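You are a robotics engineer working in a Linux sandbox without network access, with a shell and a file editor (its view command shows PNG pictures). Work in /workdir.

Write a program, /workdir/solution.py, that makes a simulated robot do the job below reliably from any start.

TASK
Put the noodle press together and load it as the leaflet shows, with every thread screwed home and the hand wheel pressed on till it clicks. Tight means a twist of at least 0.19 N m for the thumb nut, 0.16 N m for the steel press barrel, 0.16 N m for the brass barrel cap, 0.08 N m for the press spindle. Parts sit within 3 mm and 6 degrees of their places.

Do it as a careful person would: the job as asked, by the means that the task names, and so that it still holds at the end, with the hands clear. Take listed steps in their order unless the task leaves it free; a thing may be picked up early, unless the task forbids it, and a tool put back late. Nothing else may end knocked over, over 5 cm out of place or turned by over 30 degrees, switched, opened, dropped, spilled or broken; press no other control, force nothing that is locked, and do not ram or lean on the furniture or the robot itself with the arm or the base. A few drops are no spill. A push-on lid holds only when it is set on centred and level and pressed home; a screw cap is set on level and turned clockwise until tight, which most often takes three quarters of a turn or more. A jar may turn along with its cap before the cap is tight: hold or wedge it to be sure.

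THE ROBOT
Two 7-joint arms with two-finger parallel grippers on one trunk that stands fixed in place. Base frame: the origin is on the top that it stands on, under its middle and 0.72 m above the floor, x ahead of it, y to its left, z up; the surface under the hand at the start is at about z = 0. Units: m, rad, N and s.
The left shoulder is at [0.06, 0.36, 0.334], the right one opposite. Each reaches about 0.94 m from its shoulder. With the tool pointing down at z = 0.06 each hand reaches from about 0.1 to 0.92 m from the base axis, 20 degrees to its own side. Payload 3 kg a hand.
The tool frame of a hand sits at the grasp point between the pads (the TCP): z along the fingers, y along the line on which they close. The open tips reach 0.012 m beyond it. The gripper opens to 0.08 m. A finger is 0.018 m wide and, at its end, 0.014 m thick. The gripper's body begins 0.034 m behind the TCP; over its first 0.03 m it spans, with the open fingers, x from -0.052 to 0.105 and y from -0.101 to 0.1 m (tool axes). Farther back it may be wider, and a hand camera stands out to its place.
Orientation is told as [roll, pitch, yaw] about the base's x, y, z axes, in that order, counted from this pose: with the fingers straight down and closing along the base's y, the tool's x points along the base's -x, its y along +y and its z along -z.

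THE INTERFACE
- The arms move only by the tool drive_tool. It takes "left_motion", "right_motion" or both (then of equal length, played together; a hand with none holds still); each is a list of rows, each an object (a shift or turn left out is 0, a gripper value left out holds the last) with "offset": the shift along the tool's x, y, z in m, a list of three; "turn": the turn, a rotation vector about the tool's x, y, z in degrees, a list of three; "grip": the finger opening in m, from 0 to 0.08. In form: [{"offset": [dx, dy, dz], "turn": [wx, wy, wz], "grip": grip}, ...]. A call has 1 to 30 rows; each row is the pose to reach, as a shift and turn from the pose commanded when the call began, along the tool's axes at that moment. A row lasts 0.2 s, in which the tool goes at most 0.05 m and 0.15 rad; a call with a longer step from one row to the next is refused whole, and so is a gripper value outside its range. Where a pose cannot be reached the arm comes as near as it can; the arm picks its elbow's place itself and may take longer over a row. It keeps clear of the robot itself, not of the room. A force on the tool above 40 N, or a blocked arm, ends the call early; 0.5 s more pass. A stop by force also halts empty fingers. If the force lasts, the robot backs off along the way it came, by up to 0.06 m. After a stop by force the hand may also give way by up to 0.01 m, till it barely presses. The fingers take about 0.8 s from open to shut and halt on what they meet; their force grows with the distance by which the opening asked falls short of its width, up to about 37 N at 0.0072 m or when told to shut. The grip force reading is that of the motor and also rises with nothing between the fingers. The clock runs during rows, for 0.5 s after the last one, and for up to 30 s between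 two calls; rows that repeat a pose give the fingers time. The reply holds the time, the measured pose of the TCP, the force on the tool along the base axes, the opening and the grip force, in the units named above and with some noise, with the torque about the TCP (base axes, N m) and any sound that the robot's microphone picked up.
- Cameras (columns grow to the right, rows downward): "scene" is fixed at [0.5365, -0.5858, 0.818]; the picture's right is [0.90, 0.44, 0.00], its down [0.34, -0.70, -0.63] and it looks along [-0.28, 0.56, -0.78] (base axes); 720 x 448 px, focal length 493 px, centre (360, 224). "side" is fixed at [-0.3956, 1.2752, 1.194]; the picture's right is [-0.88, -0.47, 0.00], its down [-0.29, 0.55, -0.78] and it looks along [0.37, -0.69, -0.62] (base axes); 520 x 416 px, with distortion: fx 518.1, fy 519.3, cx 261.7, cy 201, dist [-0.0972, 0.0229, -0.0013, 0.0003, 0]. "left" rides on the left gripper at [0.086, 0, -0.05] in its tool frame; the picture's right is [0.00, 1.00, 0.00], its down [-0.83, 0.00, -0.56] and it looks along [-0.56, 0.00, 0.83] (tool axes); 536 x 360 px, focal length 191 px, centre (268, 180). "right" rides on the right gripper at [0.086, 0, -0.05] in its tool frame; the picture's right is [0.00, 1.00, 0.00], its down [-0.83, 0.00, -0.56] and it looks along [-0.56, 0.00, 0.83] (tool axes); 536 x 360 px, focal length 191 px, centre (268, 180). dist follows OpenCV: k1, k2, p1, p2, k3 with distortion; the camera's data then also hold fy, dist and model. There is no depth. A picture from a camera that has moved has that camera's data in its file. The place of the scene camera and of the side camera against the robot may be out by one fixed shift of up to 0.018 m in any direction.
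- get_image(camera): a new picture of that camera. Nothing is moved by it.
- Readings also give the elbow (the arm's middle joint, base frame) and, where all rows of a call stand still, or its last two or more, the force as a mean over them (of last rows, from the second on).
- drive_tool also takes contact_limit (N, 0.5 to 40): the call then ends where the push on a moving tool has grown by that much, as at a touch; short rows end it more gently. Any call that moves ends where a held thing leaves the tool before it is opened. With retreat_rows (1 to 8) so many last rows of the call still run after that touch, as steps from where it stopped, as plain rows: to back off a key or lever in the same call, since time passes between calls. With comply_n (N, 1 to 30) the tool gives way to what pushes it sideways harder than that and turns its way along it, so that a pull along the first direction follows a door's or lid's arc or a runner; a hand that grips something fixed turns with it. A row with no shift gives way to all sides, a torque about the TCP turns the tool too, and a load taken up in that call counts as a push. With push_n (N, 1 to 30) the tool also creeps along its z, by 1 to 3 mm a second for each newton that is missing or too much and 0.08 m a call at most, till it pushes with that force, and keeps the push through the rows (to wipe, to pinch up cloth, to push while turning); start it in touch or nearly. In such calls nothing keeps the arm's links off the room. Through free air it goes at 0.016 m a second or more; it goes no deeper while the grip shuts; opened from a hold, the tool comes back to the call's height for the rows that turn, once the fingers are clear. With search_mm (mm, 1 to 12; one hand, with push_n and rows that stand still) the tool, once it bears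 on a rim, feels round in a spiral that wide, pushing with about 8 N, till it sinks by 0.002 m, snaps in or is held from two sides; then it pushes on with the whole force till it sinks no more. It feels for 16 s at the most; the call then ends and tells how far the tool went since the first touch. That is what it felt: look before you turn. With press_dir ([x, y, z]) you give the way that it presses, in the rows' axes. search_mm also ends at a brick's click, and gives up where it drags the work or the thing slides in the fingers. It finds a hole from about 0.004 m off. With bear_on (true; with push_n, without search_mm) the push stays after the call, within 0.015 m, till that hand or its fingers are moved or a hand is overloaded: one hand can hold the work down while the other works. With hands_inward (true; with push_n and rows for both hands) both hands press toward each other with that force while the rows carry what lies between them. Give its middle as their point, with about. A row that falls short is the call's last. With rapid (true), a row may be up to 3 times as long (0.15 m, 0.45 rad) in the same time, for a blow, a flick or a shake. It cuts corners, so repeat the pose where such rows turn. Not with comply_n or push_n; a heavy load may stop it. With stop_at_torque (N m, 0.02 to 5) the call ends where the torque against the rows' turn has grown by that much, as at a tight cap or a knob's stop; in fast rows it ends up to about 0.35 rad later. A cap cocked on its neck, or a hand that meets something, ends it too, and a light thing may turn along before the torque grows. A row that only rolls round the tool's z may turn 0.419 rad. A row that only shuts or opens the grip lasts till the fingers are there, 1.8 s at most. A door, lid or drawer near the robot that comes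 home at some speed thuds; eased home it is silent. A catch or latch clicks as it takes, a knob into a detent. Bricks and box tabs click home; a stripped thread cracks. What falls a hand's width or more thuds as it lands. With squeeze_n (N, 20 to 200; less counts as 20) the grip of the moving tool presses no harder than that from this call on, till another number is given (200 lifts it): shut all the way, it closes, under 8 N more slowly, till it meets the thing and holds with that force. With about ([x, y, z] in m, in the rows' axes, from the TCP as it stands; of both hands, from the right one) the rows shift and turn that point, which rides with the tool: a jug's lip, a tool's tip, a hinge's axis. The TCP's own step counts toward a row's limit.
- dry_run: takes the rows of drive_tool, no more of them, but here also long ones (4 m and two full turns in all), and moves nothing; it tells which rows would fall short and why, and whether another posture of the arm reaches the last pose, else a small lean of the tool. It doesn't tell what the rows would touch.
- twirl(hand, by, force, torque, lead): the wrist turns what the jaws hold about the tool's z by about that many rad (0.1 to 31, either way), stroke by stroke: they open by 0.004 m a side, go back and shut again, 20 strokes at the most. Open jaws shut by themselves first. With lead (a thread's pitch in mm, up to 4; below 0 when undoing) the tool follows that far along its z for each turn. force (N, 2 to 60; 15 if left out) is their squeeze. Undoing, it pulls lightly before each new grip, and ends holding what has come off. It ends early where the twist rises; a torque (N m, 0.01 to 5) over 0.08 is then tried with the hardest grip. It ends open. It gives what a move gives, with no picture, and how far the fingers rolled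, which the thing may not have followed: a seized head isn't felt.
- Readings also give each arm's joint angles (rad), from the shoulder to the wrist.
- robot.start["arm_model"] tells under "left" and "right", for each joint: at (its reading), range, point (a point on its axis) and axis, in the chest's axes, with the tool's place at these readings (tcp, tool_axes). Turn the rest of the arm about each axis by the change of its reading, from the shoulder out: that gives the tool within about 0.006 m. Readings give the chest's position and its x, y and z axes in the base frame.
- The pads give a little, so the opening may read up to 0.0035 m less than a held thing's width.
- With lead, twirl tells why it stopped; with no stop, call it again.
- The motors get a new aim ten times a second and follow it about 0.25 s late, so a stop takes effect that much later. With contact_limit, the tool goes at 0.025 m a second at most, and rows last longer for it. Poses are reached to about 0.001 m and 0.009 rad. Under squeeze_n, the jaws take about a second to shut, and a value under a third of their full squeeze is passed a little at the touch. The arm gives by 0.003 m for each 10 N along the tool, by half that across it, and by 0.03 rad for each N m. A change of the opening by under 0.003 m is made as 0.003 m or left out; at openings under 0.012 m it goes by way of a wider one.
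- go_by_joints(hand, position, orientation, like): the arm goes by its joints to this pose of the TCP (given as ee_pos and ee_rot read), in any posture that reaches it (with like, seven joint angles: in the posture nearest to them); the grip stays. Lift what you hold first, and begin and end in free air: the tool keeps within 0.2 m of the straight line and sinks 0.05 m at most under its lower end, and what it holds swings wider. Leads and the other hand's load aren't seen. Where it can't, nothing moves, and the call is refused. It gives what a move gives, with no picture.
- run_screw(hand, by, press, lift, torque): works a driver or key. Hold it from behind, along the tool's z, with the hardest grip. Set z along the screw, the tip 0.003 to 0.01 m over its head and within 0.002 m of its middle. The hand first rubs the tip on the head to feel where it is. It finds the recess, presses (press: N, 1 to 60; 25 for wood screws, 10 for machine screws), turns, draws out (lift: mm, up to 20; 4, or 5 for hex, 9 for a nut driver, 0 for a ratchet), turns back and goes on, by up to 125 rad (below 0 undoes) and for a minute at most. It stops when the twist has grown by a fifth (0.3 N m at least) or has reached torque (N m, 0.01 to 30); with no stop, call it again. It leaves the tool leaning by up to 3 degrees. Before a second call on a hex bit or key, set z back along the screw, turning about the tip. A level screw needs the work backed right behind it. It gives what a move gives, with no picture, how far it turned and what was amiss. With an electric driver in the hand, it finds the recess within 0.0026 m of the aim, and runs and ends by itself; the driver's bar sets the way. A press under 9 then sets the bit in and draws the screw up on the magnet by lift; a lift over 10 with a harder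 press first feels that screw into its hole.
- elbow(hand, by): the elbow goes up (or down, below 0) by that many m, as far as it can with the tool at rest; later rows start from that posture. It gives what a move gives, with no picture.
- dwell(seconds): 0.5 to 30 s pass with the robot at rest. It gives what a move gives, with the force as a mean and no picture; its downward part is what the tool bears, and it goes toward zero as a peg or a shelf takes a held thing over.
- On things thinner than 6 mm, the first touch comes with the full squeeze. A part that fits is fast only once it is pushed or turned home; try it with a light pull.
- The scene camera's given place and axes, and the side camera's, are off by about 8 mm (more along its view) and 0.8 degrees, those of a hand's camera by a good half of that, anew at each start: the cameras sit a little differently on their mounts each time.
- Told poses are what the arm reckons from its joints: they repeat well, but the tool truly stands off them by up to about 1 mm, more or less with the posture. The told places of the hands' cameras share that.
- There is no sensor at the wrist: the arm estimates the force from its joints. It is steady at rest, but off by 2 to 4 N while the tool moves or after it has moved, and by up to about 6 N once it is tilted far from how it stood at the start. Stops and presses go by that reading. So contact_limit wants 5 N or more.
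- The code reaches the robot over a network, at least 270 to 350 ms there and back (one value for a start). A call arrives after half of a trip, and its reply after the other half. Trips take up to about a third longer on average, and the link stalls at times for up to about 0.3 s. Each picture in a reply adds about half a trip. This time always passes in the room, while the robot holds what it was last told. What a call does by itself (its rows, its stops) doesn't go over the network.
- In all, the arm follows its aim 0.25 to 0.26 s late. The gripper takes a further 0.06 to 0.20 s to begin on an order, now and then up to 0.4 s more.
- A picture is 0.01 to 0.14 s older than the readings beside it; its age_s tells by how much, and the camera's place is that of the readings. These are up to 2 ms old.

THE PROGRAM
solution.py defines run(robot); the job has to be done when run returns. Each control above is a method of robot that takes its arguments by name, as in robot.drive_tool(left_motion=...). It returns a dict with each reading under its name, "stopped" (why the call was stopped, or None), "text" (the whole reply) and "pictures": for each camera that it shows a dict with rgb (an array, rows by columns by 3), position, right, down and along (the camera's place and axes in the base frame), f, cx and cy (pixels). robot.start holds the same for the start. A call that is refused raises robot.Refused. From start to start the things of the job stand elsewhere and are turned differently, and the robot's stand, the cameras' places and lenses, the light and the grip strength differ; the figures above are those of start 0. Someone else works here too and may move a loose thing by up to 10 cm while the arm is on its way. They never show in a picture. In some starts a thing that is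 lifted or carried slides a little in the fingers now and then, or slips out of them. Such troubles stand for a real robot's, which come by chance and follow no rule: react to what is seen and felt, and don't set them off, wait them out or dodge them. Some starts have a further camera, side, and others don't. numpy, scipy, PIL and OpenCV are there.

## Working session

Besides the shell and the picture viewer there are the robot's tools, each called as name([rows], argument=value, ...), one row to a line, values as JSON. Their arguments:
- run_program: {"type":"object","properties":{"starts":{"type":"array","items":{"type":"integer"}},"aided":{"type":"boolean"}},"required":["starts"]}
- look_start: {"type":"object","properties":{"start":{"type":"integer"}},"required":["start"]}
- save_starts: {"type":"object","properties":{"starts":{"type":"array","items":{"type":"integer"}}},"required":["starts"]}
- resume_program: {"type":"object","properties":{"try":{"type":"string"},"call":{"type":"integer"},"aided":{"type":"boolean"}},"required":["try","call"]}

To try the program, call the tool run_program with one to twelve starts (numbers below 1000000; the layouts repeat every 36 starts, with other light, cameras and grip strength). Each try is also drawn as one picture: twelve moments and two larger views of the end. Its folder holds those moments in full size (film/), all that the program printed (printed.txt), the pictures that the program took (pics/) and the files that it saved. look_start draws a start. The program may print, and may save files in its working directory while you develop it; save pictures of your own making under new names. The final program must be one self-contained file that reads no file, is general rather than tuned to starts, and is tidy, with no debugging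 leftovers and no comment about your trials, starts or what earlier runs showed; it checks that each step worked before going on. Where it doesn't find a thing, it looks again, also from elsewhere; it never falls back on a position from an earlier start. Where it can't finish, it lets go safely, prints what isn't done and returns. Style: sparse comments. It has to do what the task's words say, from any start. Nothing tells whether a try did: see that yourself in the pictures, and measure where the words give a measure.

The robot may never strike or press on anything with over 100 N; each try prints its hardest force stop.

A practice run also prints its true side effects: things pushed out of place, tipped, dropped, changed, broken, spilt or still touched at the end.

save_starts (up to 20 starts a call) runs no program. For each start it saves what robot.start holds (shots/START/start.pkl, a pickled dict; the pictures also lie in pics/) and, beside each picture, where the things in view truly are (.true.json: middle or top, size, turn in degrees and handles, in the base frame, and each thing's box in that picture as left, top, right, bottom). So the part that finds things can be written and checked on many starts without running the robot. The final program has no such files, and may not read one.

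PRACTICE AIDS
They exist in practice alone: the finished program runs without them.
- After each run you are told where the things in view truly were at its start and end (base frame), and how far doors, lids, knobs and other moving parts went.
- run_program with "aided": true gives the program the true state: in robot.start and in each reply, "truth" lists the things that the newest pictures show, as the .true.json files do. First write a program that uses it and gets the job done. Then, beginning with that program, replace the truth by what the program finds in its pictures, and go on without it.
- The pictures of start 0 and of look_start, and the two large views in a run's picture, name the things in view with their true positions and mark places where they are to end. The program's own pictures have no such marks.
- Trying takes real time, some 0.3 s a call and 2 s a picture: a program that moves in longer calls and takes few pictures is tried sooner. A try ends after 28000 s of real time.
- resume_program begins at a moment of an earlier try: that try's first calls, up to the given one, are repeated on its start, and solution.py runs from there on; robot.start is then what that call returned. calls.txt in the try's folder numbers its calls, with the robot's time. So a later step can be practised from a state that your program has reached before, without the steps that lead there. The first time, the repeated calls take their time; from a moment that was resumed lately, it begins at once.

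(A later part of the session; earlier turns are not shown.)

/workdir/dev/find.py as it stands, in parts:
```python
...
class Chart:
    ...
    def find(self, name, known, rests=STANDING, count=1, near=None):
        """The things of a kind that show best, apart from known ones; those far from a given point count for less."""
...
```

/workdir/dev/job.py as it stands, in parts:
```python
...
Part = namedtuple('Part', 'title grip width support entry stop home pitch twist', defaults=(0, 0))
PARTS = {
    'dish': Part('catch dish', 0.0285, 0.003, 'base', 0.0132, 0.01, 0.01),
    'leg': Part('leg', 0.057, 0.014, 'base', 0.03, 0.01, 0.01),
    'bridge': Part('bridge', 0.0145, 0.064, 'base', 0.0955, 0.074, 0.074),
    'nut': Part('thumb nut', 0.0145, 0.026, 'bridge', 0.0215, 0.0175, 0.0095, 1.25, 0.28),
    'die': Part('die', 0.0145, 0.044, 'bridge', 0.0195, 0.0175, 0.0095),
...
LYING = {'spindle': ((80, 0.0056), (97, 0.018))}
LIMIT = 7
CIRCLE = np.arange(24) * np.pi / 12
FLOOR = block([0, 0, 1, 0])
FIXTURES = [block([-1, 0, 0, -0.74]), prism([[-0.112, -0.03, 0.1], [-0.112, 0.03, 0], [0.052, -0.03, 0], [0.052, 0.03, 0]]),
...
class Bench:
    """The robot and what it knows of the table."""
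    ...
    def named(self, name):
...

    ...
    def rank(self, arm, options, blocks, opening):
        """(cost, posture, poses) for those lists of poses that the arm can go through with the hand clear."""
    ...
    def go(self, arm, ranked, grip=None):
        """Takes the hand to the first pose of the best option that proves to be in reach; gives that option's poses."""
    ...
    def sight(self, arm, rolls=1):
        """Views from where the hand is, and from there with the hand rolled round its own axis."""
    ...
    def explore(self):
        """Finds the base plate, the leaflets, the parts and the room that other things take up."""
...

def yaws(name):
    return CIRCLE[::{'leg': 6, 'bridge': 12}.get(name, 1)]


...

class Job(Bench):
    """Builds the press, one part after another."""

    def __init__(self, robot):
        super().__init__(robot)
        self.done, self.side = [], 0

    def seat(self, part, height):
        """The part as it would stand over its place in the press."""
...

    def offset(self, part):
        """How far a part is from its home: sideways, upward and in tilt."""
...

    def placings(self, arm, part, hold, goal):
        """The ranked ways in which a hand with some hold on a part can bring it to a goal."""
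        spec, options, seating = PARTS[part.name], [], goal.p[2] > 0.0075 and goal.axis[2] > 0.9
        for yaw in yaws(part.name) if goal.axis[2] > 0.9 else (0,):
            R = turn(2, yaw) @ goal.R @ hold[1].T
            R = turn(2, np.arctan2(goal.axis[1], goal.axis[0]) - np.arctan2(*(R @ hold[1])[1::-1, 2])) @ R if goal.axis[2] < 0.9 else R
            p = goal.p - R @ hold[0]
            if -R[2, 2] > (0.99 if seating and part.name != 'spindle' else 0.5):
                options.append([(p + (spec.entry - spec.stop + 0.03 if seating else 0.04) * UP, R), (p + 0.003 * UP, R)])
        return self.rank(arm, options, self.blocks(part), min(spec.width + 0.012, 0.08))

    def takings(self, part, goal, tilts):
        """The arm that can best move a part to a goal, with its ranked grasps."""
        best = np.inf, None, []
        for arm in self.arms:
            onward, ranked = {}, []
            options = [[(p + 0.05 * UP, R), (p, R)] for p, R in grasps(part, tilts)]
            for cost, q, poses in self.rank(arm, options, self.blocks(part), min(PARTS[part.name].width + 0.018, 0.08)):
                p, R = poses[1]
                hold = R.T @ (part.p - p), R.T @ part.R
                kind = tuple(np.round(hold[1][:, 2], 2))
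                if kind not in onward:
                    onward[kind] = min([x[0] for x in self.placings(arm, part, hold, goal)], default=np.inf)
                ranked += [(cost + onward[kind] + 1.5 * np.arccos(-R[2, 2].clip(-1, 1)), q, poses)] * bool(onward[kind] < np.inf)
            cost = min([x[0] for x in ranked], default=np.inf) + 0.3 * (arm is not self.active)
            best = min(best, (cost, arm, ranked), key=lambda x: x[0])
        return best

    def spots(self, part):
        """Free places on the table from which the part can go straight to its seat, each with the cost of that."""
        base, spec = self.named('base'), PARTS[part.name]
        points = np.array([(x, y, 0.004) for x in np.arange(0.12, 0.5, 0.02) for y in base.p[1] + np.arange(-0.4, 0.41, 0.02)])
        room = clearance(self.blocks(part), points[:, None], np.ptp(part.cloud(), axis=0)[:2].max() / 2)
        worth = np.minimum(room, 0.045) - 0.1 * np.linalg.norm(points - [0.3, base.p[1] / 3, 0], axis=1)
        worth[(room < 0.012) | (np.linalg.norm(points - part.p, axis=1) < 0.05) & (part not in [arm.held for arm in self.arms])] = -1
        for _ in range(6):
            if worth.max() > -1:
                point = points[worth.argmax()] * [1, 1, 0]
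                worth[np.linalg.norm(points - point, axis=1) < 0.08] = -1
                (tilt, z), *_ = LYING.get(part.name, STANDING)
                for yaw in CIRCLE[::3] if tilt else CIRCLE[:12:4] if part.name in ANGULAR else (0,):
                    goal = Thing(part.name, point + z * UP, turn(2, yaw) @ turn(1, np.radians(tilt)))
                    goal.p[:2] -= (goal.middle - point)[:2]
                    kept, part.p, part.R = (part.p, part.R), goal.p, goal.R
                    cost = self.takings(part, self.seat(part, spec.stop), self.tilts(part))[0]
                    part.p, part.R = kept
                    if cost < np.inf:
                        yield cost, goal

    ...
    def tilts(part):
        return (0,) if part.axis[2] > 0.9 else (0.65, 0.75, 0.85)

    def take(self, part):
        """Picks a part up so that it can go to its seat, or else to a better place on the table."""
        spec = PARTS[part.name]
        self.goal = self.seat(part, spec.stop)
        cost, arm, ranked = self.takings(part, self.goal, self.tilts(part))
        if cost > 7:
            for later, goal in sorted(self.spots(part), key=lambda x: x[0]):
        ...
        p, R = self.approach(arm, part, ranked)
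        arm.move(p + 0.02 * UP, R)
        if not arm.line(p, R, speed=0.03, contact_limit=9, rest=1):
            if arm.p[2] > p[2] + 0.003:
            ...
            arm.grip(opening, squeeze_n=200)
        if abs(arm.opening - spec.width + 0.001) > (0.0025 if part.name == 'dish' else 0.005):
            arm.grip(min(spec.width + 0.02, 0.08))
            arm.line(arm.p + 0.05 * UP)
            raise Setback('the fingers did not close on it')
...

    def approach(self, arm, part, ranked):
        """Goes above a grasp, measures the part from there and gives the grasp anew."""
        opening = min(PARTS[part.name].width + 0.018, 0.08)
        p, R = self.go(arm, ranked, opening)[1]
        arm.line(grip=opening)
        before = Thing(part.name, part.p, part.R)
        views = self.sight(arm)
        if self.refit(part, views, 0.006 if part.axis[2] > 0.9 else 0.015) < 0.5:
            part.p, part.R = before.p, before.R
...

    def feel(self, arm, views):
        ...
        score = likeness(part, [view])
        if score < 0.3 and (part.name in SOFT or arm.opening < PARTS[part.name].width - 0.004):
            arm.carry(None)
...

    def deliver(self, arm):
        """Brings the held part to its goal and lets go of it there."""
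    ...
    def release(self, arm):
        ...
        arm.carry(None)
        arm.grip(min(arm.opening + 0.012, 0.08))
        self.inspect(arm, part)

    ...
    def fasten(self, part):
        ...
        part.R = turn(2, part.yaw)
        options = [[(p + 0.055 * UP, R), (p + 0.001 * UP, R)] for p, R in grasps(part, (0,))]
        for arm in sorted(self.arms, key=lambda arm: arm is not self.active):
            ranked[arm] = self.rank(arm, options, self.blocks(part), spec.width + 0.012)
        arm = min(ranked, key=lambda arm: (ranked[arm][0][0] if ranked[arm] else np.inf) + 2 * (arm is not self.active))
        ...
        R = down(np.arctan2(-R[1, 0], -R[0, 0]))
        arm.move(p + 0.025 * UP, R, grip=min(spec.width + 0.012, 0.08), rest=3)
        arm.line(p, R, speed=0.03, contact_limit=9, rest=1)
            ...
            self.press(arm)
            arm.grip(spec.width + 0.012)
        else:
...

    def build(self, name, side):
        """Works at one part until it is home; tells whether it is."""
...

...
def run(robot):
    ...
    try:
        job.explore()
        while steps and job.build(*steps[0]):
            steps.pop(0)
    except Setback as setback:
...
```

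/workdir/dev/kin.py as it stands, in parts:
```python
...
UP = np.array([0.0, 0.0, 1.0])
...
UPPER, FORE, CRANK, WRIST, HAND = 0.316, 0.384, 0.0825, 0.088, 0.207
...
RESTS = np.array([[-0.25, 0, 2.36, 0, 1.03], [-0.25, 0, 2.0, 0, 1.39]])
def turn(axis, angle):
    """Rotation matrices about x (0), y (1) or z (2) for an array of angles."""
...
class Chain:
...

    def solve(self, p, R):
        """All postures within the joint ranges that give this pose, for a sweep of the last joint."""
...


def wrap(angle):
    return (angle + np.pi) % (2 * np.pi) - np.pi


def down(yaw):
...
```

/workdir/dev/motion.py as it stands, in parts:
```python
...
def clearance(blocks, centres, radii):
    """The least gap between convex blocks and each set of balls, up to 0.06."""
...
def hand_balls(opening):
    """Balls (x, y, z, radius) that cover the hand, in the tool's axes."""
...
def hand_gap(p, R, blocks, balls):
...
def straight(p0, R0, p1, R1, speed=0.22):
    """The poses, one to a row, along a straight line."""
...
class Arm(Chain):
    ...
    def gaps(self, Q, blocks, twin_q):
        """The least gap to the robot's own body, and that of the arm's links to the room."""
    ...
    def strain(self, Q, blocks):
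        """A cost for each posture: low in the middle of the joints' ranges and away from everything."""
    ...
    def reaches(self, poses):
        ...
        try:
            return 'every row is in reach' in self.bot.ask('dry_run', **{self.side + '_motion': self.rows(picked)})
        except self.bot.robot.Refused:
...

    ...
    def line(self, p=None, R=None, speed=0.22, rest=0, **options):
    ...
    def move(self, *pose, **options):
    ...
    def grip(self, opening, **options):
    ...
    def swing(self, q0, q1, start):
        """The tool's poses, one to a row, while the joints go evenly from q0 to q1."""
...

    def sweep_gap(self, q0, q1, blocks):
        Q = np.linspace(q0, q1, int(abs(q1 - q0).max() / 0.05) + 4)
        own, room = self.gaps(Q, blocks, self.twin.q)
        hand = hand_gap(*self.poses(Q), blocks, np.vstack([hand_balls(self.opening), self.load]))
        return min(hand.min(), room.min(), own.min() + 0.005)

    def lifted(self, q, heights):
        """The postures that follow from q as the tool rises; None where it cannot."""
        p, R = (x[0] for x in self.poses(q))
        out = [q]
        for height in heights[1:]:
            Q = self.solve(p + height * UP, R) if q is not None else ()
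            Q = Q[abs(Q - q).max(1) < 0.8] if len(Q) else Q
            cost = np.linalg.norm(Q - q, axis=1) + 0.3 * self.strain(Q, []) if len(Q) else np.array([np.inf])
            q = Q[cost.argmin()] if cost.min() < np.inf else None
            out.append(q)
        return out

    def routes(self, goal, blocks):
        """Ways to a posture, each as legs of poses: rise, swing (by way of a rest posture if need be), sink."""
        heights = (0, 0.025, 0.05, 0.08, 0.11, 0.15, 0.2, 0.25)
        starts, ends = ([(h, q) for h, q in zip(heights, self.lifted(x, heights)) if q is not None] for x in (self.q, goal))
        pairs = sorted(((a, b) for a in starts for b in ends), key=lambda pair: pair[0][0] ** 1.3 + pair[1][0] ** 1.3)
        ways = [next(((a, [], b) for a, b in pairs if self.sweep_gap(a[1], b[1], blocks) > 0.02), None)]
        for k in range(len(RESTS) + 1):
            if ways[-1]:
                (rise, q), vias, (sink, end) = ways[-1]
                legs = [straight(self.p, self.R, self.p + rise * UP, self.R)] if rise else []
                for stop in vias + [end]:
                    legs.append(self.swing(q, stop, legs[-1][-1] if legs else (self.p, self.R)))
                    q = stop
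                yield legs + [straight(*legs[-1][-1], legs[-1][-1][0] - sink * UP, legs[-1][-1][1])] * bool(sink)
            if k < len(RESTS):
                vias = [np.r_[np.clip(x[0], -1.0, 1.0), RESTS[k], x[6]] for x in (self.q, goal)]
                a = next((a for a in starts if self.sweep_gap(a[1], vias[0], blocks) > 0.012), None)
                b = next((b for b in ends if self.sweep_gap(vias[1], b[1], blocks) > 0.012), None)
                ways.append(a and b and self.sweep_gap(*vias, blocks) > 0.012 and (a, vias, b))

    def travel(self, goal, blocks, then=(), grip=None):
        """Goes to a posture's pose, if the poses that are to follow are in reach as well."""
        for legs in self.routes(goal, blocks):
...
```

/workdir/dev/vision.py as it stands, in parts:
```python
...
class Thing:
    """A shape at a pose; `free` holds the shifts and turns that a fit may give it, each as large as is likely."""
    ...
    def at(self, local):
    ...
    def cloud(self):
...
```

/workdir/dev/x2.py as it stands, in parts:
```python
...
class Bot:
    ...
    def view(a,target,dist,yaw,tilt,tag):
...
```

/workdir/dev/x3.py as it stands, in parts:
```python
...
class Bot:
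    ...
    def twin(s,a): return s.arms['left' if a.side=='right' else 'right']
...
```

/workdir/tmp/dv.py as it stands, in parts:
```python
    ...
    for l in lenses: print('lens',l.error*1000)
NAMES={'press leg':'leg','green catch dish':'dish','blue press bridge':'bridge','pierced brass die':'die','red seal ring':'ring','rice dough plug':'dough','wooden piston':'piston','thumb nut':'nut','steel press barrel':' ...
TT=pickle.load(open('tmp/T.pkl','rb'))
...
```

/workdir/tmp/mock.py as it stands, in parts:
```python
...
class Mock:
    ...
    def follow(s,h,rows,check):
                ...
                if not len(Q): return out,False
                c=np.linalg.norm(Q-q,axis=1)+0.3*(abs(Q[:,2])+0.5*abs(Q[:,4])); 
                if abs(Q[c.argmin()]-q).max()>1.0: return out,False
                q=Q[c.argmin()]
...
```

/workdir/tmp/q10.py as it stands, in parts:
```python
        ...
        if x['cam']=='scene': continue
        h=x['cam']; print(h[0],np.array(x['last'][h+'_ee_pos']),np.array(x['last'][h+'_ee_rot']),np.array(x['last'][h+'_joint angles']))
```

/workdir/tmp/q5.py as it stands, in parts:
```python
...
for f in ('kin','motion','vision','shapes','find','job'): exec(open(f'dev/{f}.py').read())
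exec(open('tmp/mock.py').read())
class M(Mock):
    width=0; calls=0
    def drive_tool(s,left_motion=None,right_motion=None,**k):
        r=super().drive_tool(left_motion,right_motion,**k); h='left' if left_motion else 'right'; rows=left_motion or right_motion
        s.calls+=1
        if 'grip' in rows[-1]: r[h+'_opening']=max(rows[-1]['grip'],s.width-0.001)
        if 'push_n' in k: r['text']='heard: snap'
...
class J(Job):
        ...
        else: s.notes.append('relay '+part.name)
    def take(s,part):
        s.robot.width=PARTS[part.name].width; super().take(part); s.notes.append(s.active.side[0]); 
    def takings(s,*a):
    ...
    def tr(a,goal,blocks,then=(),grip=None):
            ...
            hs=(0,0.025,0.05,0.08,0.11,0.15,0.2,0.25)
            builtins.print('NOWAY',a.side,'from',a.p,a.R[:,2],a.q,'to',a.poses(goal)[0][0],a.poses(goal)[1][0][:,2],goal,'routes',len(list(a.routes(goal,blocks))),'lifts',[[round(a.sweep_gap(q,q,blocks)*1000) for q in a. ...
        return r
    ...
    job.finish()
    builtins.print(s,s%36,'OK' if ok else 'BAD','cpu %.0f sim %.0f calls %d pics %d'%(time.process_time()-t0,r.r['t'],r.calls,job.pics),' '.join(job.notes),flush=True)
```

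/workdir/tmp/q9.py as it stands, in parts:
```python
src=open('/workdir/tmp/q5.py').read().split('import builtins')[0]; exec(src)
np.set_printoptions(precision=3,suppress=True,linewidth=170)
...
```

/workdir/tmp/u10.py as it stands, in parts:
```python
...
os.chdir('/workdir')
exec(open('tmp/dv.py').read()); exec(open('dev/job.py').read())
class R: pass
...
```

View /workdir/tmp/a.png

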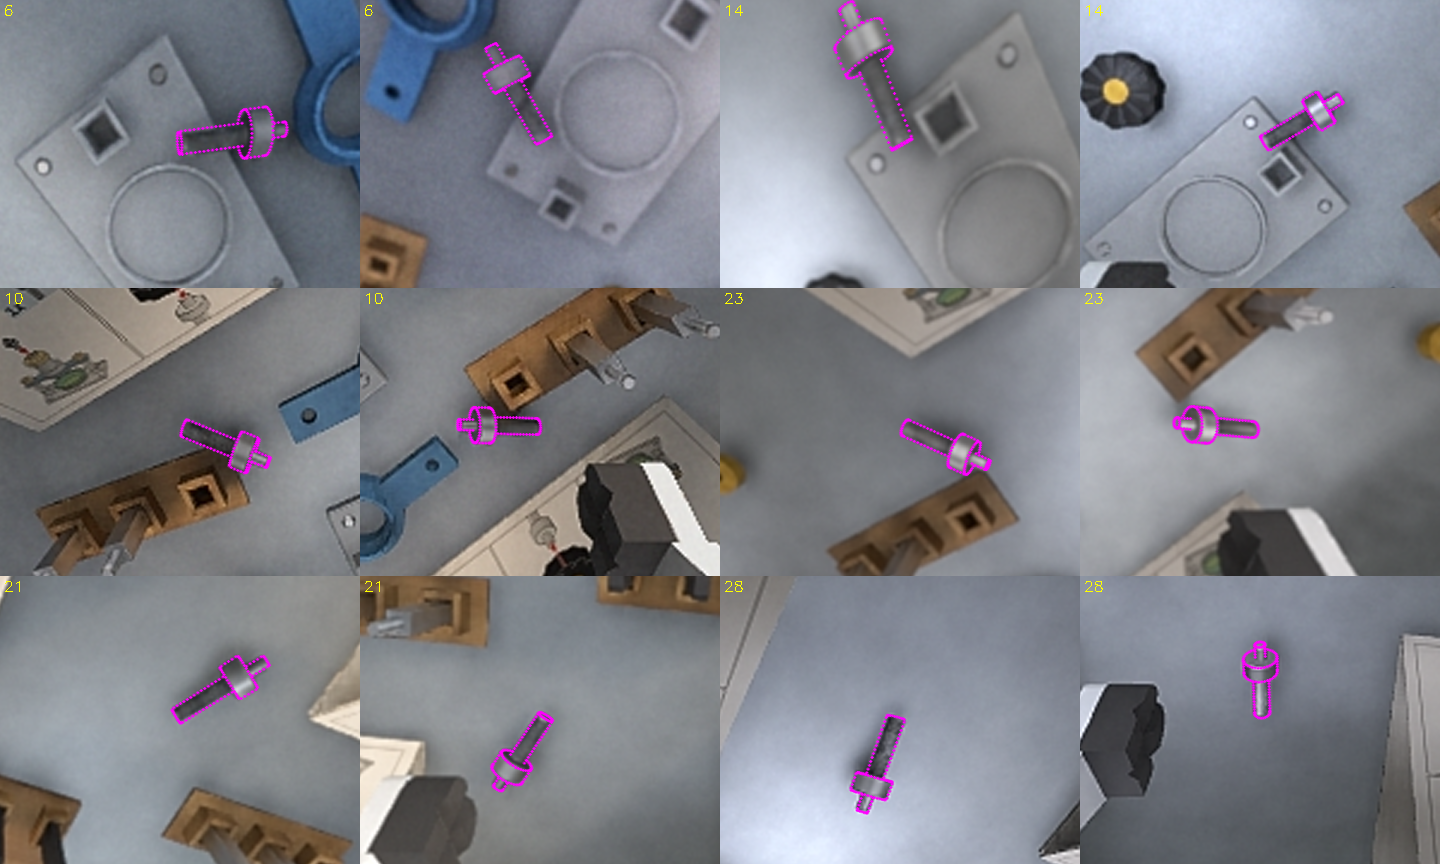

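```bash
cd /workdir; python3 - <<'EOF'
s=open('dev/kin.py').read()
old=s[s.index("    def solve(self, p, R):"):s.index("def wrap(angle):")]
new='''    def postures(self, p, R, q7):
        """The upper arm's axes and the last four joints that give a pose, for those values of the last that can."""
        head = R @ turn(2, -q7)
        wrist = p - head @ [-WRIST, 0, HAND]
        a, b = np.hypot(UPPER, CRANK), np.hypot(FORE, CRANK)
        bend = ((wrist ** 2).sum(1) - a * a - b * b) / (2 * a * b)
        q4 = np.arctan2(CRANK, UPPER) + np.arctan2(CRANK, FORE) + np.arccos(np.clip(bend, -1, 1))
        v = turn(1, -q4) @ [CRANK, 0, UPPER] + [-CRANK, 0, FORE]
        seen = np.einsum('nji,nj->ni', head, wrist)
        sine = -seen[:, 1] / v[:, 0]
        ok = (abs(bend) < 1) & (abs(sine) < 1)
        head, q4, q7, v, seen, sine = (x[ok] for x in (head, q4, q7, v, seen, sine))
        q5 = np.arcsin(sine)
        q6 = wrap(np.arctan2(v[:, 0] * np.cos(q5), v[:, 2]) - np.arctan2(seen[:, 0], seen[:, 2]) - 1.3) + 1.3
        return head @ turn(1, -q6) @ turn(2, -q5) @ turn(1, -q4), np.stack([q4, q5, q6, q7], 1)

    def solve(self, p, R):
        """Postures within the joint ranges that give a pose, among them those with the elbow's plane upright."""
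        p, R = self.flip @ (p - self.shoulder), self.flip @ R @ self.flip
        u, last = self.postures(p, R, np.arange(self.low[6], self.high[6], 0.05))
        tip, q7 = u[:, 2, 1], last[:, 3]
        i = np.flatnonzero((tip[:-1] * tip[1:] < 0) & (np.diff(q7) < 0.06))
        u, last = (np.concatenate(x) for x in zip((u, last), self.postures(p, R, q7[i] + 0.05 * tip[i] / (tip[i] - tip[i + 1]))))
        out = np.concatenate([np.c_[np.arctan2(s * u[:, 1, 2], s * u[:, 0, 2]), s * np.arccos(np.clip(u[:, 2, 2], -1, 1)),
                                    np.arctan2(s * u[:, 2, 1], -s * u[:, 2, 0]), last] for s in (1, -1)])
        return out[((out > self.low) & (out < self.high)).all(1)]


'''
s=s.replace(old,new); open('dev/kin.py','w').write(s)

s=open('dev/motion.py').read()
old=s[s.index("    def sweep_gap("):s.index("    def travel(")]
new='''    def sweep_gap(self, q0, q1, blocks):
        """The least gap to the room on an even way between two postures; 0 if that comes near the robot itself."""
        Q = np.linspace(q0, q1, int(abs(q1 - q0).max() / 0.05) + 4)
        own, room = self.gaps(Q, blocks, self.twin.q)
        if own.min() < min(own[0], own[-1], 0.02) - 0.005:
            return 0
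        return min(hand_gap(*self.poses(Q), blocks, np.vstack([hand_balls(self.opening), self.load])).min(), room.min())

    def lifted(self, q, p, R):
        """(height, posture) as the tool rises from a pose, as far as it can."""
        out = []
        for height in (0, 0.025, 0.05, 0.08, 0.11, 0.15, 0.2, 0.25):
            Q = self.solve(p + height * UP, R)
            Q = Q[abs(Q - q)[:, 3:].max(1) < 0.8]
            cost = 0.3 * np.linalg.norm(Q - q, axis=1) + self.strain(Q, []) if len(Q) else np.array([np.inf])
            if cost.min() == np.inf:
                break
            q = Q[cost.argmin()]
            out.append((height, q))
        return out or [(0, q)]

    def routes(self, goal, blocks):
        """Ways to a posture, each as legs of poses: rise, swing (by way of a rest posture if need be), sink."""
        p, R = (x[0] for x in self.poses(goal))
        starts, ends = self.lifted(self.q, self.p, self.R), self.lifted(goal, p, R)
        pairs = sorted(((a, b) for a in starts for b in ends), key=lambda pair: pair[0][0] ** 1.3 + pair[1][0] ** 1.3)
        for rest, gap in ((None, 0.02), (RESTS[0], 0.012), (RESTS[1], 0.012), (None, 0.005), (RESTS[0], 0.003)):
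            if rest is None:
                vias, (a, b) = [], next(((a, b) for a, b in pairs if self.sweep_gap(a[1], b[1], blocks) > gap), (None, None))
            else:
                vias = [np.r_[np.clip(x[0], -1.0, 1.0), rest, x[6]] for x in (starts[-1][1], goal)]
                a = next((a for a in starts if self.sweep_gap(a[1], vias[0], blocks) > gap), None)
                b = next((b for b in ends if self.sweep_gap(vias[1], b[1], blocks) > gap), None)
            if a and b and (not vias or self.sweep_gap(*vias, blocks) > gap):
                (rise, q), (sink, end) = a, b
                legs = [straight(self.p, self.R, self.p + rise * UP, self.R)] if rise else []
                for stop in vias + [end]:
                    legs.append(self.swing(q, stop, legs[-1][-1] if legs else (self.p, self.R)))
                    q = stop
                yield legs + [straight(*legs[-1][-1], p, R)] * bool(sink)

'''
s=s.replace(old,new); open('dev/motion.py','w').write(s)

s=open('dev/job.py').read()
s=s.replace("Part('bridge', 0.0145, 0.064,","Part('bridge', 0.023, 0.051,")
old=s[s.index("def yaws(name):"):s.index("class Job(Bench):")]
new='''def girth(part, p):
    """The width of a part where it is gripped at some point."""
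    return 0.0114 if part.name == 'spindle' and (p - part.p) @ part.axis < 0.033 else PARTS[part.name].width


def grasps(part, tilts):
    """The hand's poses round a part, for some tilts about the line on which the fingers close, each with its drawback."""
    spec, upright = PARTS[part.name], part.axis[2] > 0.9
    for tilt in tilts:
        lowest = 0.001 + 0.0135 * np.cos(tilt) + 0.011 * abs(np.sin(tilt))
        if upright:
            for yaw in CIRCLE[::6 if part.name == 'leg' else 1]:
                R = part.R @ down(yaw) @ turn(1, tilt)
                height = max(spec.grip, lowest + {'piston': 0.012, 'bridge': 0.0085}.get(part.name, 0))
                yield part.at([0, 0, height]) + 0.0425 * R[:, 1] * (part.name == 'dish'), R, 1.5 * abs(tilt)
        else:
            for along, drawback in ((0.042, 0), (0.048, 2), (0.022, 3)):
                p = part.at([0, 0, along])
                for flip in (0, np.pi):
                    R = down(np.arctan2(part.axis[1], part.axis[0]) + flip) @ turn(1, tilt)
                    yield np.r_[p[:2], max(p[2], lowest + 0.001)], R, drawback + 0.5 * abs(tilt)


'''
s=s.replace(old,new)
old=s[s.index("    def placings("):s.index("    def spots(")]
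new='''    def placings(self, arm, part, hold, goal):
        """The ranked ways in which a hand with some hold on a part can bring it to a goal."""
        spec, options, seating = PARTS[part.name], [], goal.p[2] > 0.0075 and goal.axis[2] > 0.9
        for yaw in CIRCLE[::{'leg': 6, 'bridge': 12}.get(part.name, 1)] if goal.axis[2] > 0.9 else (0,):
            R = turn(2, yaw) @ goal.R @ hold[1].T
            R = turn(2, np.arctan2(goal.axis[1], goal.axis[0]) - np.arctan2(*(R @ hold[1])[1::-1, 2])) @ R if goal.axis[2] < 0.9 else R
            p = goal.p - R @ hold[0]
            if -R[2, 2] > (0.99 if seating and part.name != 'spindle' else 0.5):
                options.append([(p + (spec.entry - spec.stop + 0.03 if seating else 0.04) * UP, R), (p + 0.003 * UP, R)])
        return self.rank(arm, options, self.blocks(part), girth(part, part.at(-hold[0] @ hold[1])) + PLAY)

    def takings(self, part, goal, tilts):
        """The arm that can best move a part to a goal, with its ranked grasps."""
        best, blocks = (np.inf, None, []), self.blocks(part)
        for arm in self.arms:
            onward, ranked = {}, []
            for p, R, drawback in grasps(part, tilts):
                hold = R.T @ (part.p - p), R.T @ part.R
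                kind = tuple(np.round(np.r_[10 * hold[0], hold[1].ravel() if part.name == 'bridge' else hold[1][:, 2]], 2))
                for cost, q, poses in self.rank(arm, [[(p + 0.05 * UP, R), (p, R)]], blocks, girth(part, p) + PLAY):
                    if kind not in onward:
                        onward[kind] = min([x[0] for x in self.placings(arm, part, hold, goal)], default=np.inf)
                    ranked += [(cost + onward[kind] + drawback, q, poses)] * bool(onward[kind] < np.inf)
            cost = min([x[0] for x in ranked], default=np.inf) + 0.3 * (arm is not self.active)
            best = min(best, (cost, arm, ranked), key=lambda x: x[0])
        return best

'''
s=s.replace(old,new)
s=s.replace("LIMIT = 7\n","LIMIT = 7\nPLAY = 0.011\n")
s=s.replace("return (0,) if part.axis[2] > 0.9 else (0.65, 0.75, 0.85)","return (0,) if part.axis[2] > 0.9 else (0.45, 0.6, 0.75)")
s=s.replace('''    def take(self, part):
        """Picks a part up so that it can go to its seat, or else to a better place on the table."""
        spec = PARTS[part.name]
        self.goal = self.seat(part, spec.stop)
        cost, arm, ranked = self.takings(part, self.goal, self.tilts(part))
''','''    def take(self, part, aside=False):
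        """Picks a part up so that it can go to its seat, or else to a better place on the table."""
        spec = PARTS[part.name]
        self.goal = self.seat(part, spec.stop)
        cost, arm, ranked = (np.inf, None, []) if aside else self.takings(part, self.goal, self.tilts(part))
''')
s=s.replace("""        if abs(arm.opening - spec.width + 0.001) > (0.0025 if part.name == 'dish' else 0.005):
            arm.grip(min(spec.width + 0.02, 0.08))
""","""        if abs(arm.opening - girth(part, p) + 0.001) > (0.0025 if part.name == 'dish' else 0.005):
            arm.grip(max(arm.opening, girth(part, p)) + PLAY)
""")
s=s.replace("""        opening = min(PARTS[part.name].width + 0.018, 0.08)
        p, R = self.go(arm, ranked, opening)[1]
        arm.line(grip=opening)
        before = Thing(part.name, part.p, part.R)
        views = self.sight(arm)
""","""        p, R = self.go(arm, ranked, 0.08)[1]
        before = Thing(part.name, part.p, part.R)
        views = self.sight(arm)
""")
s=s.replace("""        arm.move(p + 0.02 * UP, R)
        if not arm.line(p, R, speed=0.03""","""        arm.grip(girth(part, p) + PLAY)
        arm.move(p + 0.02 * UP, R)
        if not arm.line(p, R, speed=0.03""")
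s=s.replace("arm.opening < PARTS[part.name].width - 0.004","arm.opening < girth(part, view.p) - 0.004")
s=s.replace("arm.grip(min(arm.opening + 0.012, 0.08))","arm.grip(arm.opening + PLAY)")
s=s.replace("for p, R in grasps(part, (0,))]","for p, R, _ in grasps(part, (0,))]")
s=s.replace("self.blocks(part), spec.width + 0.012)","self.blocks(part), spec.width + PLAY)")
s=s.replace("grip=min(spec.width + 0.012, 0.08), rest=3","grip=spec.width + PLAY, rest=3").replace("arm.grip(spec.width + 0.012)","arm.grip(spec.width + PLAY)")
s=s.replace('''    def build(self, name, side):''','''    def clear(self):
        """Moves loose parts that lie on the base plate to a free place."""
        plate = self.named('base').blocks()
        for part in [x for x in self.things if x.name in PARTS]:
            for _ in range(4):
                try:
                    if self.active.held:
                        self.deliver(self.active)
                    elif part.p[2] > -1 and clearance(plate, part.cloud(), 0) < 0.003:
                        self.take(part, aside=True)
                except Setback as setback:
                    print(f'{PARTS[part.name].title}: {setback}')

    def build(self, name, side):''')
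s=s.replace("        job.explore()\n","        job.explore()\n        job.clear()\n")
open('dev/job.py','w').write(s)

s=open('tmp/mock.py').read()
s=s.replace("""c=np.linalg.norm(Q-q,axis=1)+0.3*(abs(Q[:,2])+0.5*abs(Q[:,4])); 
                if abs(Q[c.argmin()]-q).max()>1.0: return out,False""","""c=np.linalg.norm((Q-q)*[.3,1,.3,1,1,1,1],axis=1)+0.6*(abs(Q[:,2])+0.5*abs(Q[:,4])); 
                if abs(Q[c.argmin()]-q)[3:].max()>1.0: return out,False""")
open('tmp/mock.py','w').write(s)
s=open('tmp/q5.py').read()
s=s.replace("    ok=True\n","    ok=True; job.clear()\n")
s=s.replace("""    def take(s,part):
        s.robot.width=PARTS[part.name].width; super().take(part);""","""    def approach(s,arm,part,ranked):
        p,R=super().approach(arm,part,ranked); s.robot.width=girth(part,p); return p,R
    def take(s,part,**k):
        super().take(part,**k);""")
s=s.replace("[[round(a.sweep_gap(q,q,blocks)*1000) for q in a.lifted(x,hs) if q is not None] for x in (a.q,goal)]","[[round(a.sweep_gap(q,q,blocks)*1000) for _,q in a.lifted(x,*(y[0] for y in a.poses(x)))] for x in (a.q,goal)]")
open('tmp/q5.py','w').write(s)
EOF
export OMP_NUM_THREADS=1 OPENBLAS_NUM_THREADS=1
(timeout 1500 python3 tmp/q5.py "range(36,54)" > tmp/o1.txt 2>&1 &) ; timeout 560 python3 tmp/q5.py "range(54,72)" > tmp/o2.txt 2>&1; cat tmp/o1.txt tmp/o2.txt
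```

```text
36 0 OK cpu 35 sim 1347 calls 575 pics 133 r l l l r r r relay die r l l l relay dough l r l l relay spindle r r
37 1 OK cpu 9 sim 1251 calls 503 pics 116 r l r r r r r r l l r l r r
38 2 OK cpu 47 sim 1451 calls 621 pics 139 l relay dish l l r l l l r r relay ring l r relay barrel l r r r relay cap l l relay spindle r r
39 3 OK cpu 29 sim 1341 calls 566 pics 131 r l l l r l relay nut l l l l l r l relay cap l l relay spindle l l
40 4 OK cpu 10 sim 1256 calls 516 pics 120 r l r r r r l relay die l r r l l l l l
41 5 BAD cpu 2 sim 102 calls 56 pics 12 l [leg: no hand can take it where it lies] [leg: no hand can take it where it lies] FAILED leg
42 6 OK cpu 27 sim 1291 calls 545 pics 122 l relay spindle r r r r r r relay nut r l l relay ring l l l r l l l
43 7 OK cpu 16 sim 1288 calls 536 pics 126 r r l r relay bridge r r r r l relay ring l l l r r r r
44 8 OK cpu 13 sim 1275 calls 528 pics 123 r l l r r r relay nut r l l relay ring l r l l l l l
45 9 OK cpu 11 sim 1277 calls 516 pics 120 r l l l l r r l l l relay dough l r l l r
46 10 BAD cpu 46 sim 1102 calls 470 pics 107 r l l l l r relay nut r r l relay ring l l l r l [spindle: no hand can take it where it lies] [spindle: no hand can take it where it lies] FAILED spindle
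47 11 OK cpu 12 sim 1278 calls 519 pics 117 r l r r r r relay nut r l l l l l r l r
48 12 OK cpu 20 sim 1354 calls 582 pics 132 r l l l l relay nut l r relay nut r r r r relay barrel r r relay dough r l l l r
49 13 OK cpu 13 sim 1274 calls 541 pics 124 l l r r r r relay nut r r r l l r r r r relay wheel r
50 14 OK cpu 24 sim 1307 calls 561 pics 132 r relay spindle r l l l l relay nut l l l l relay ring l l l l l r r
51 15 OK cpu 16 sim 1282 calls 534 pics 123 r r r r l l l relay die l l r relay barrel r l r l l l
52 16 OK cpu 28 sim 1509 calls 661 pics 142 l l l l l l r relay die l r relay ring l r relay barrel l r relay dough l l r relay cap l [spindle: the right arm found no way] l [hand wheel: the right arm found no way] r relay wheel l
53 17 OK cpu 44 sim 1341 calls 567 pics 131 r relay dish r l l l r r r r relay ring r l l l r r relay spindle r r
54 18 OK cpu 12 sim 1221 calls 506 pics 120 r r r r r l l relay die l l l l l l l r
55 19 BAD cpu 33 sim 1059 calls 442 pics 101 r l l l l r l l l l l relay piston r l [spindle: the left arm found no way] [spindle: the left arm found no way] FAILED spindle
56 20 BAD cpu 65 sim 1059 calls 438 pics 101 r l l l r l l relay die l r r r l l [spindle: no hand can take it where it lies] [spindle: no hand can take it where it lies] FAILED spindle
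57 21 OK cpu 8 sim 1227 calls 501 pics 117 r l r r r r r r l l r l l l
58 22 BAD cpu 37 sim 1083 calls 461 pics 104 r l r r r relay nut r l l l l l r l r [spindle: the right arm found no way] [spindle: the right arm found no way] FAILED spindle relay spindle
59 23 OK cpu 29 sim 1320 calls 552 pics 125 r l r r r relay nut r l r r r r r l r relay spindle l l
60 24 OK cpu 28 sim 1419 calls 601 pics 131 l l r r r r relay nut r l relay die r l l l r l relay cap r r relay spindle l l
61 25 OK cpu 21 sim 1418 calls 599 pics 135 r l r r l l r r relay ring r r l l relay piston l r relay cap r r l relay wheel r
62 26 OK cpu 9 sim 1244 calls 507 pics 116 r l r r r r r r l l l l r l
63 27 BAD cpu 9 sim 49 calls 29 pics 5 l relay dish [catch dish: the left arm found no way] [catch dish: the left arm has no way to its rest] FAILED dish [the left arm has no way to its rest]
64 28 OK cpu 26 sim 1251 calls 528 pics 124 r r r r r r relay nut r l l l l l l l relay spindle l r
65 29 OK cpu 39 sim 1382 calls 591 pics 135 r l l l l r relay nut r l l l r relay dough r l r r relay spindle r r relay wheel r
66 30 OK cpu 11 sim 1245 calls 515 pics 120 r l l l r r l l l l l r l l relay wheel l
67 31 OK cpu 33 sim 1598 calls 709 pics 151 l l l l l relay nut l l r relay die l r relay ring l r relay barrel l r relay dough l r relay piston l r relay cap l l [hand wheel: the right arm found no way] r relay wheel l
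68 32 OK cpu 15 sim 1268 calls 535 pics 126 l l r r l relay nut l l l l l l r r relay cap r r r
69 33 OK cpu 19 sim 1346 calls 571 pics 132 r l r r r r relay nut r l l relay ring l l l relay dough l l r l r
70 34 OK cpu 31 sim 1334 calls 563 pics 128 r l l l l l l r relay ring r r relay barrel r l l l r relay spindle l r
71 35 OK cpu 42 sim 1306 calls 557 pics 125 r r r r r relay nut r r relay nut r r l l l r r l relay spindle r r
```

```bash
cd /workdir; ls runs/017_start0 runs/017_start0/pics | head -40; cat runs/017_start0/pics/$(ls runs/017_start0/pics | grep json | tail -1); head -c 600 shots/0/pics/*left.true.json; tail -5 runs/017_start0/calls.txt | cut -c1-300; df -h /workdir | tail -1; du -sh runs
```

```text
runs/017_start0:
calls.txt
film
film.png
pics
printed.txt
shots.pkl
solution.py
state_relay.pkl
state_spindle.pkl
state_spindle_home.pkl
state_spindle_in.pkl
state_wheel.pkl
state_wheel_on.pkl

runs/017_start0/pics:
328_right.json
328_right.png
337_left.json
337_left.png
360_right.json
360_right.png
370_right.json
370_right.png
371_right.json
371_right.png
375_right.json
375_right.png
379_right.json
379_right.png
381_right.json
381_right.png
383_right.json
383_right.png
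390_right.json
390_right.png
393_right.json
393_right.png
398_right.json
398_right.png
{"position": [0.2931, -0.0346, 0.2936], "right": [-0.9652, 0.2617, -0.0019], "down": [0.2148, 0.7961, 0.5658], "along": [0.1495, 0.5456, -0.8245], "f": 190.6, "cx": 268.0, "cy": 180.0, "age_s": 0.04}{"time_s": 0.0, "things": [{"name": "press leg", "centre": [0.416, 0.234, 0.048], "size": [0.014, 0.014, 0.086], "yaw": -91.0, "tilt": 0, "foot_top_z": [0.005, 0.091], "box": [47, 37, 104, 51]}, {"name": "press leg", "centre": [0.415, 0.184, 0.048], "size": [0.014, 0.014, 0.086], "yaw": -91.0, "tilt": 0, "foot_top_z": [0.005, 0.091], "box": [2, 37, 64, 51]}, {"name": "green catch dish", "centre": [0.257, 0.207, 0.011], "size": [0.088, 0.088, 0.022], "yaw": 97.0, "tilt": 0, "foot_top_z": [0.0, 0.022]}, {"name": "blue press bridge", "centre": [0.131, 0.044, 0.01], "size": [0.166, 0.064, 0.02], "377 1172.9 s drive_tool
378 1173.2 s get_image
379 1175.4 s drive_tool
380 1177.0 s drive_tool
381 1177.3 s get_image
/dev/vda        252G  2.5G   79G   4% /
967M	runs
```

```bash
cd /workdir; cat > dev/harness.py <<'EOF'


# ---- dev harness (not part of the final program)
import pickle as _pk, sys as _sys, time as _tm, traceback as _tb
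np.set_printoptions(precision=1, suppress=True, linewidth=220)
_LOG = open('log.txt', 'w')
_S = dict(n=0, truth={}, job=None, part=None, states=[])
_NAMES = {'leg': 'press leg', 'dish': 'green catch dish', 'bridge': 'blue press bridge', 'die': 'pierced brass die', 'ring': 'red seal ring',
          'dough': 'rice dough plug', 'piston': 'wooden piston', 'nut': 'thumb nut', 'barrel': 'steel press barrel', 'cap': 'brass barrel cap',
          'spindle': 'press spindle', 'wheel': 'black hand wheel', 'rack': 'leg rack'}


def _log(*a):
    j = _S['job']
    _LOG.write('%4d %6.1f ' % (_S['n'], j.last['t'] if j else 0) + ' '.join(str(x) for x in a) + '\n'); _LOG.flush()


def _desc(t):
    s = '%s p%s yaw %.1f tilt %.1f' % (t.name, t.p * 1000, np.degrees(t.yaw), np.degrees(np.arccos(np.clip(t.axis[2], -1, 1))))
    c = [x for x in _S.get('seen', []) if x['name'] == _NAMES.get(t.name)]
    if c:
        x = min(c, key=lambda x: np.linalg.norm(np.array(x['centre']) - t.middle))
        s += ' TRUE c%s foot %.0f yaw %s tilt %s' % (np.array(x['centre']) * 1000, x['foot_top_z'][0] * 1000, x['yaw'], x.get('tilt'))
    return s


class _Spy:
    def __init__(s, r): s.r, s.start, s.Refused = r, r.start, r.Refused

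    def __getattr__(s, name):
        def f(**k):
            _S['n'] += 1
            try:
                out = getattr(s.r, name)(**k)
            except s.Refused as e:
                _log(name, 'REFUSED', e); raise
            if out.get('truth'): _S['seen'] = out['truth']['things'] if isinstance(out['truth'], dict) else out['truth']
            if name == 'get_image':
                _S['pic'] = _S['n']
            elif name == 'dry_run':
                if 'every row is in reach' not in out['text']: _log('  dry', out['text'][:260].replace('\n', ' '))
            else:
                h = k.get('hand') or ('left' if 'left_motion' in k else 'right')
                who = [x.name for x in _tb.extract_stack()[:-1] if x.name not in ('call', 'play', 'drive', 'line', 'move', '<genexpr>')][-1]
                extra = ' '.join(x for x in out['text'].split('\n') if x.startswith(('heard', 'stopped', 'note')) or 'short' in x or 'rolled' in x)
                _log('  ', who, h[0], np.array(out[h + '_ee_pos']) * 1000, np.round(np.degrees(out[h + '_ee_rot'])), 'F', np.array(out[h + '_wrist_force']), 'open %.1f %.0fN' % (out[h + '_opening'] * 1000, out[h + '_gripper_force']),
                     'q', np.array(out[h + '_joint angles']) if who == 'travel' else '', {a: b for a, b in k.items() if 'motion' not in a and a != 'hand'} or '', extra[:300] or out['stopped'] or '')
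            return out
        return f


def _wrap(cls, name, before=None, after=None):
    old = getattr(cls, name)

    def new(self, *a, **k):
        if before: before(self, *a, **k)
        r = old(self, *a, **k)
        if after: after(self, r, *a, **k)
        return r
    setattr(cls, name, new)


def _state(j, tag, views=()):
    _S['states'].append(dict(tag=tag, n=_S['n'], things=[(t.name, t.p.copy(), t.R.copy()) for t in j.things], seen=_S.get('seen'),
                             views=[(v.n, v.side, v.open) for v in views], room=j.room if tag == 'explore' else None,
                             arms={a.side: dict(error=a.lens.error.copy(), grey=a.lens.grey, mount=a.mount, shift=a.shift, skew=a.skew, hold=a.hold, held=a.held and a.held.name) for a in j.arms}))
    if len(_S['states']) % 10 == 0: _pk.dump(_S['states'], open('states.pkl', 'wb'))


def _tag(j, v, arm):
    v.n, v.side, v.open = _S['pic'], arm.side, arm.opening


_wrap(Bench, 'look', after=_tag)
_wrap(Bench, 'explore', after=lambda j, r: (_state(j, 'explore'), [_log('found', _desc(t), '%.2f' % t.score) for t in j.things], _log('lens', [a.lens.error * 1000 for a in j.arms])))
_wrap(Bench, 'tune', after=lambda j, r, arm: _log('tuned', arm.side, arm.lens.error * 1000, _desc(j.named('base'))))
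_wrap(Bench, 'refit', before=lambda j, t, views, *a, **k: _state(j, 'refit ' + t.name, views), after=lambda j, r, t, views, *a, **k: _log('refit %.2f' % r, _desc(t), 'views', [v.n for v in views]))
_wrap(Bench, 'hunt', before=lambda j, t: _log('HUNT', _desc(t)), after=lambda j, r, t: _log('hunted', _desc(t)))
_wrap(Job, 'feel', before=lambda j, arm, views: (_state(j, 'feel', views), _S.update(h=arm.hold)),
      after=lambda j, r, arm, views: _log('feel %.2f' % r, 'moved', (arm.hold[0] - _S['h'][0]) * 1000, Rotation.from_matrix(arm.hold[1] @ _S['h'][1].T).as_rotvec(degrees=True), _desc(arm.held), 'view', views[0].n))
_wrap(Job, 'take', before=lambda j, t, **k: _log('TAKE', _desc(t)), after=lambda j, r, t, **k: _log('took with', j.active.side, 'goal', j.goal.p * 1000, 'hold', j.active.hold[0] * 1000))
_wrap(Job, 'fasten', before=lambda j, t: _log('FASTEN', _desc(t), np.array(j.offset(t)) * 1000))
_wrap(Job, 'build', before=lambda j, *a: _log('=== BUILD', a, 'cpu %.0f' % _tm.process_time()))
_print = print


def print(*a):
    _log('!!!', *a); _print('%d' % _S['n'], *[str(x)[:110] for x in a])


_init = Bench.__init__


def _newinit(self, robot):
    _init(self, robot); _S['job'] = self


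Bench.__init__ = _newinit
_run = run


def run(robot):
    try:
        _run(_Spy(robot))
    except Exception:
        _log(_tb.format_exc()); _print(_tb.format_exc()[-600:])
    _pk.dump(_S['states'], open('states.pkl', 'wb'))
    import resource
    _print('t %.0f cpu %.0f rss %d' % (_S['job'].last['t'], _tm.process_time(), resource.getrusage(0).ru_maxrss / 1000))
EOF
cat > mk.sh <<'EOF'
#!/bin/sh
cd /workdir; cat dev/kin.py dev/motion.py dev/vision.py dev/shapes.py dev/find.py dev/job.py ${1:+dev/harness.py} > solution.py; python3 -m py_compile solution.py && wc -l solution.py
EOF
chmod +x mk.sh; ./mk.sh dev
```

```text
1543 solution.py
```

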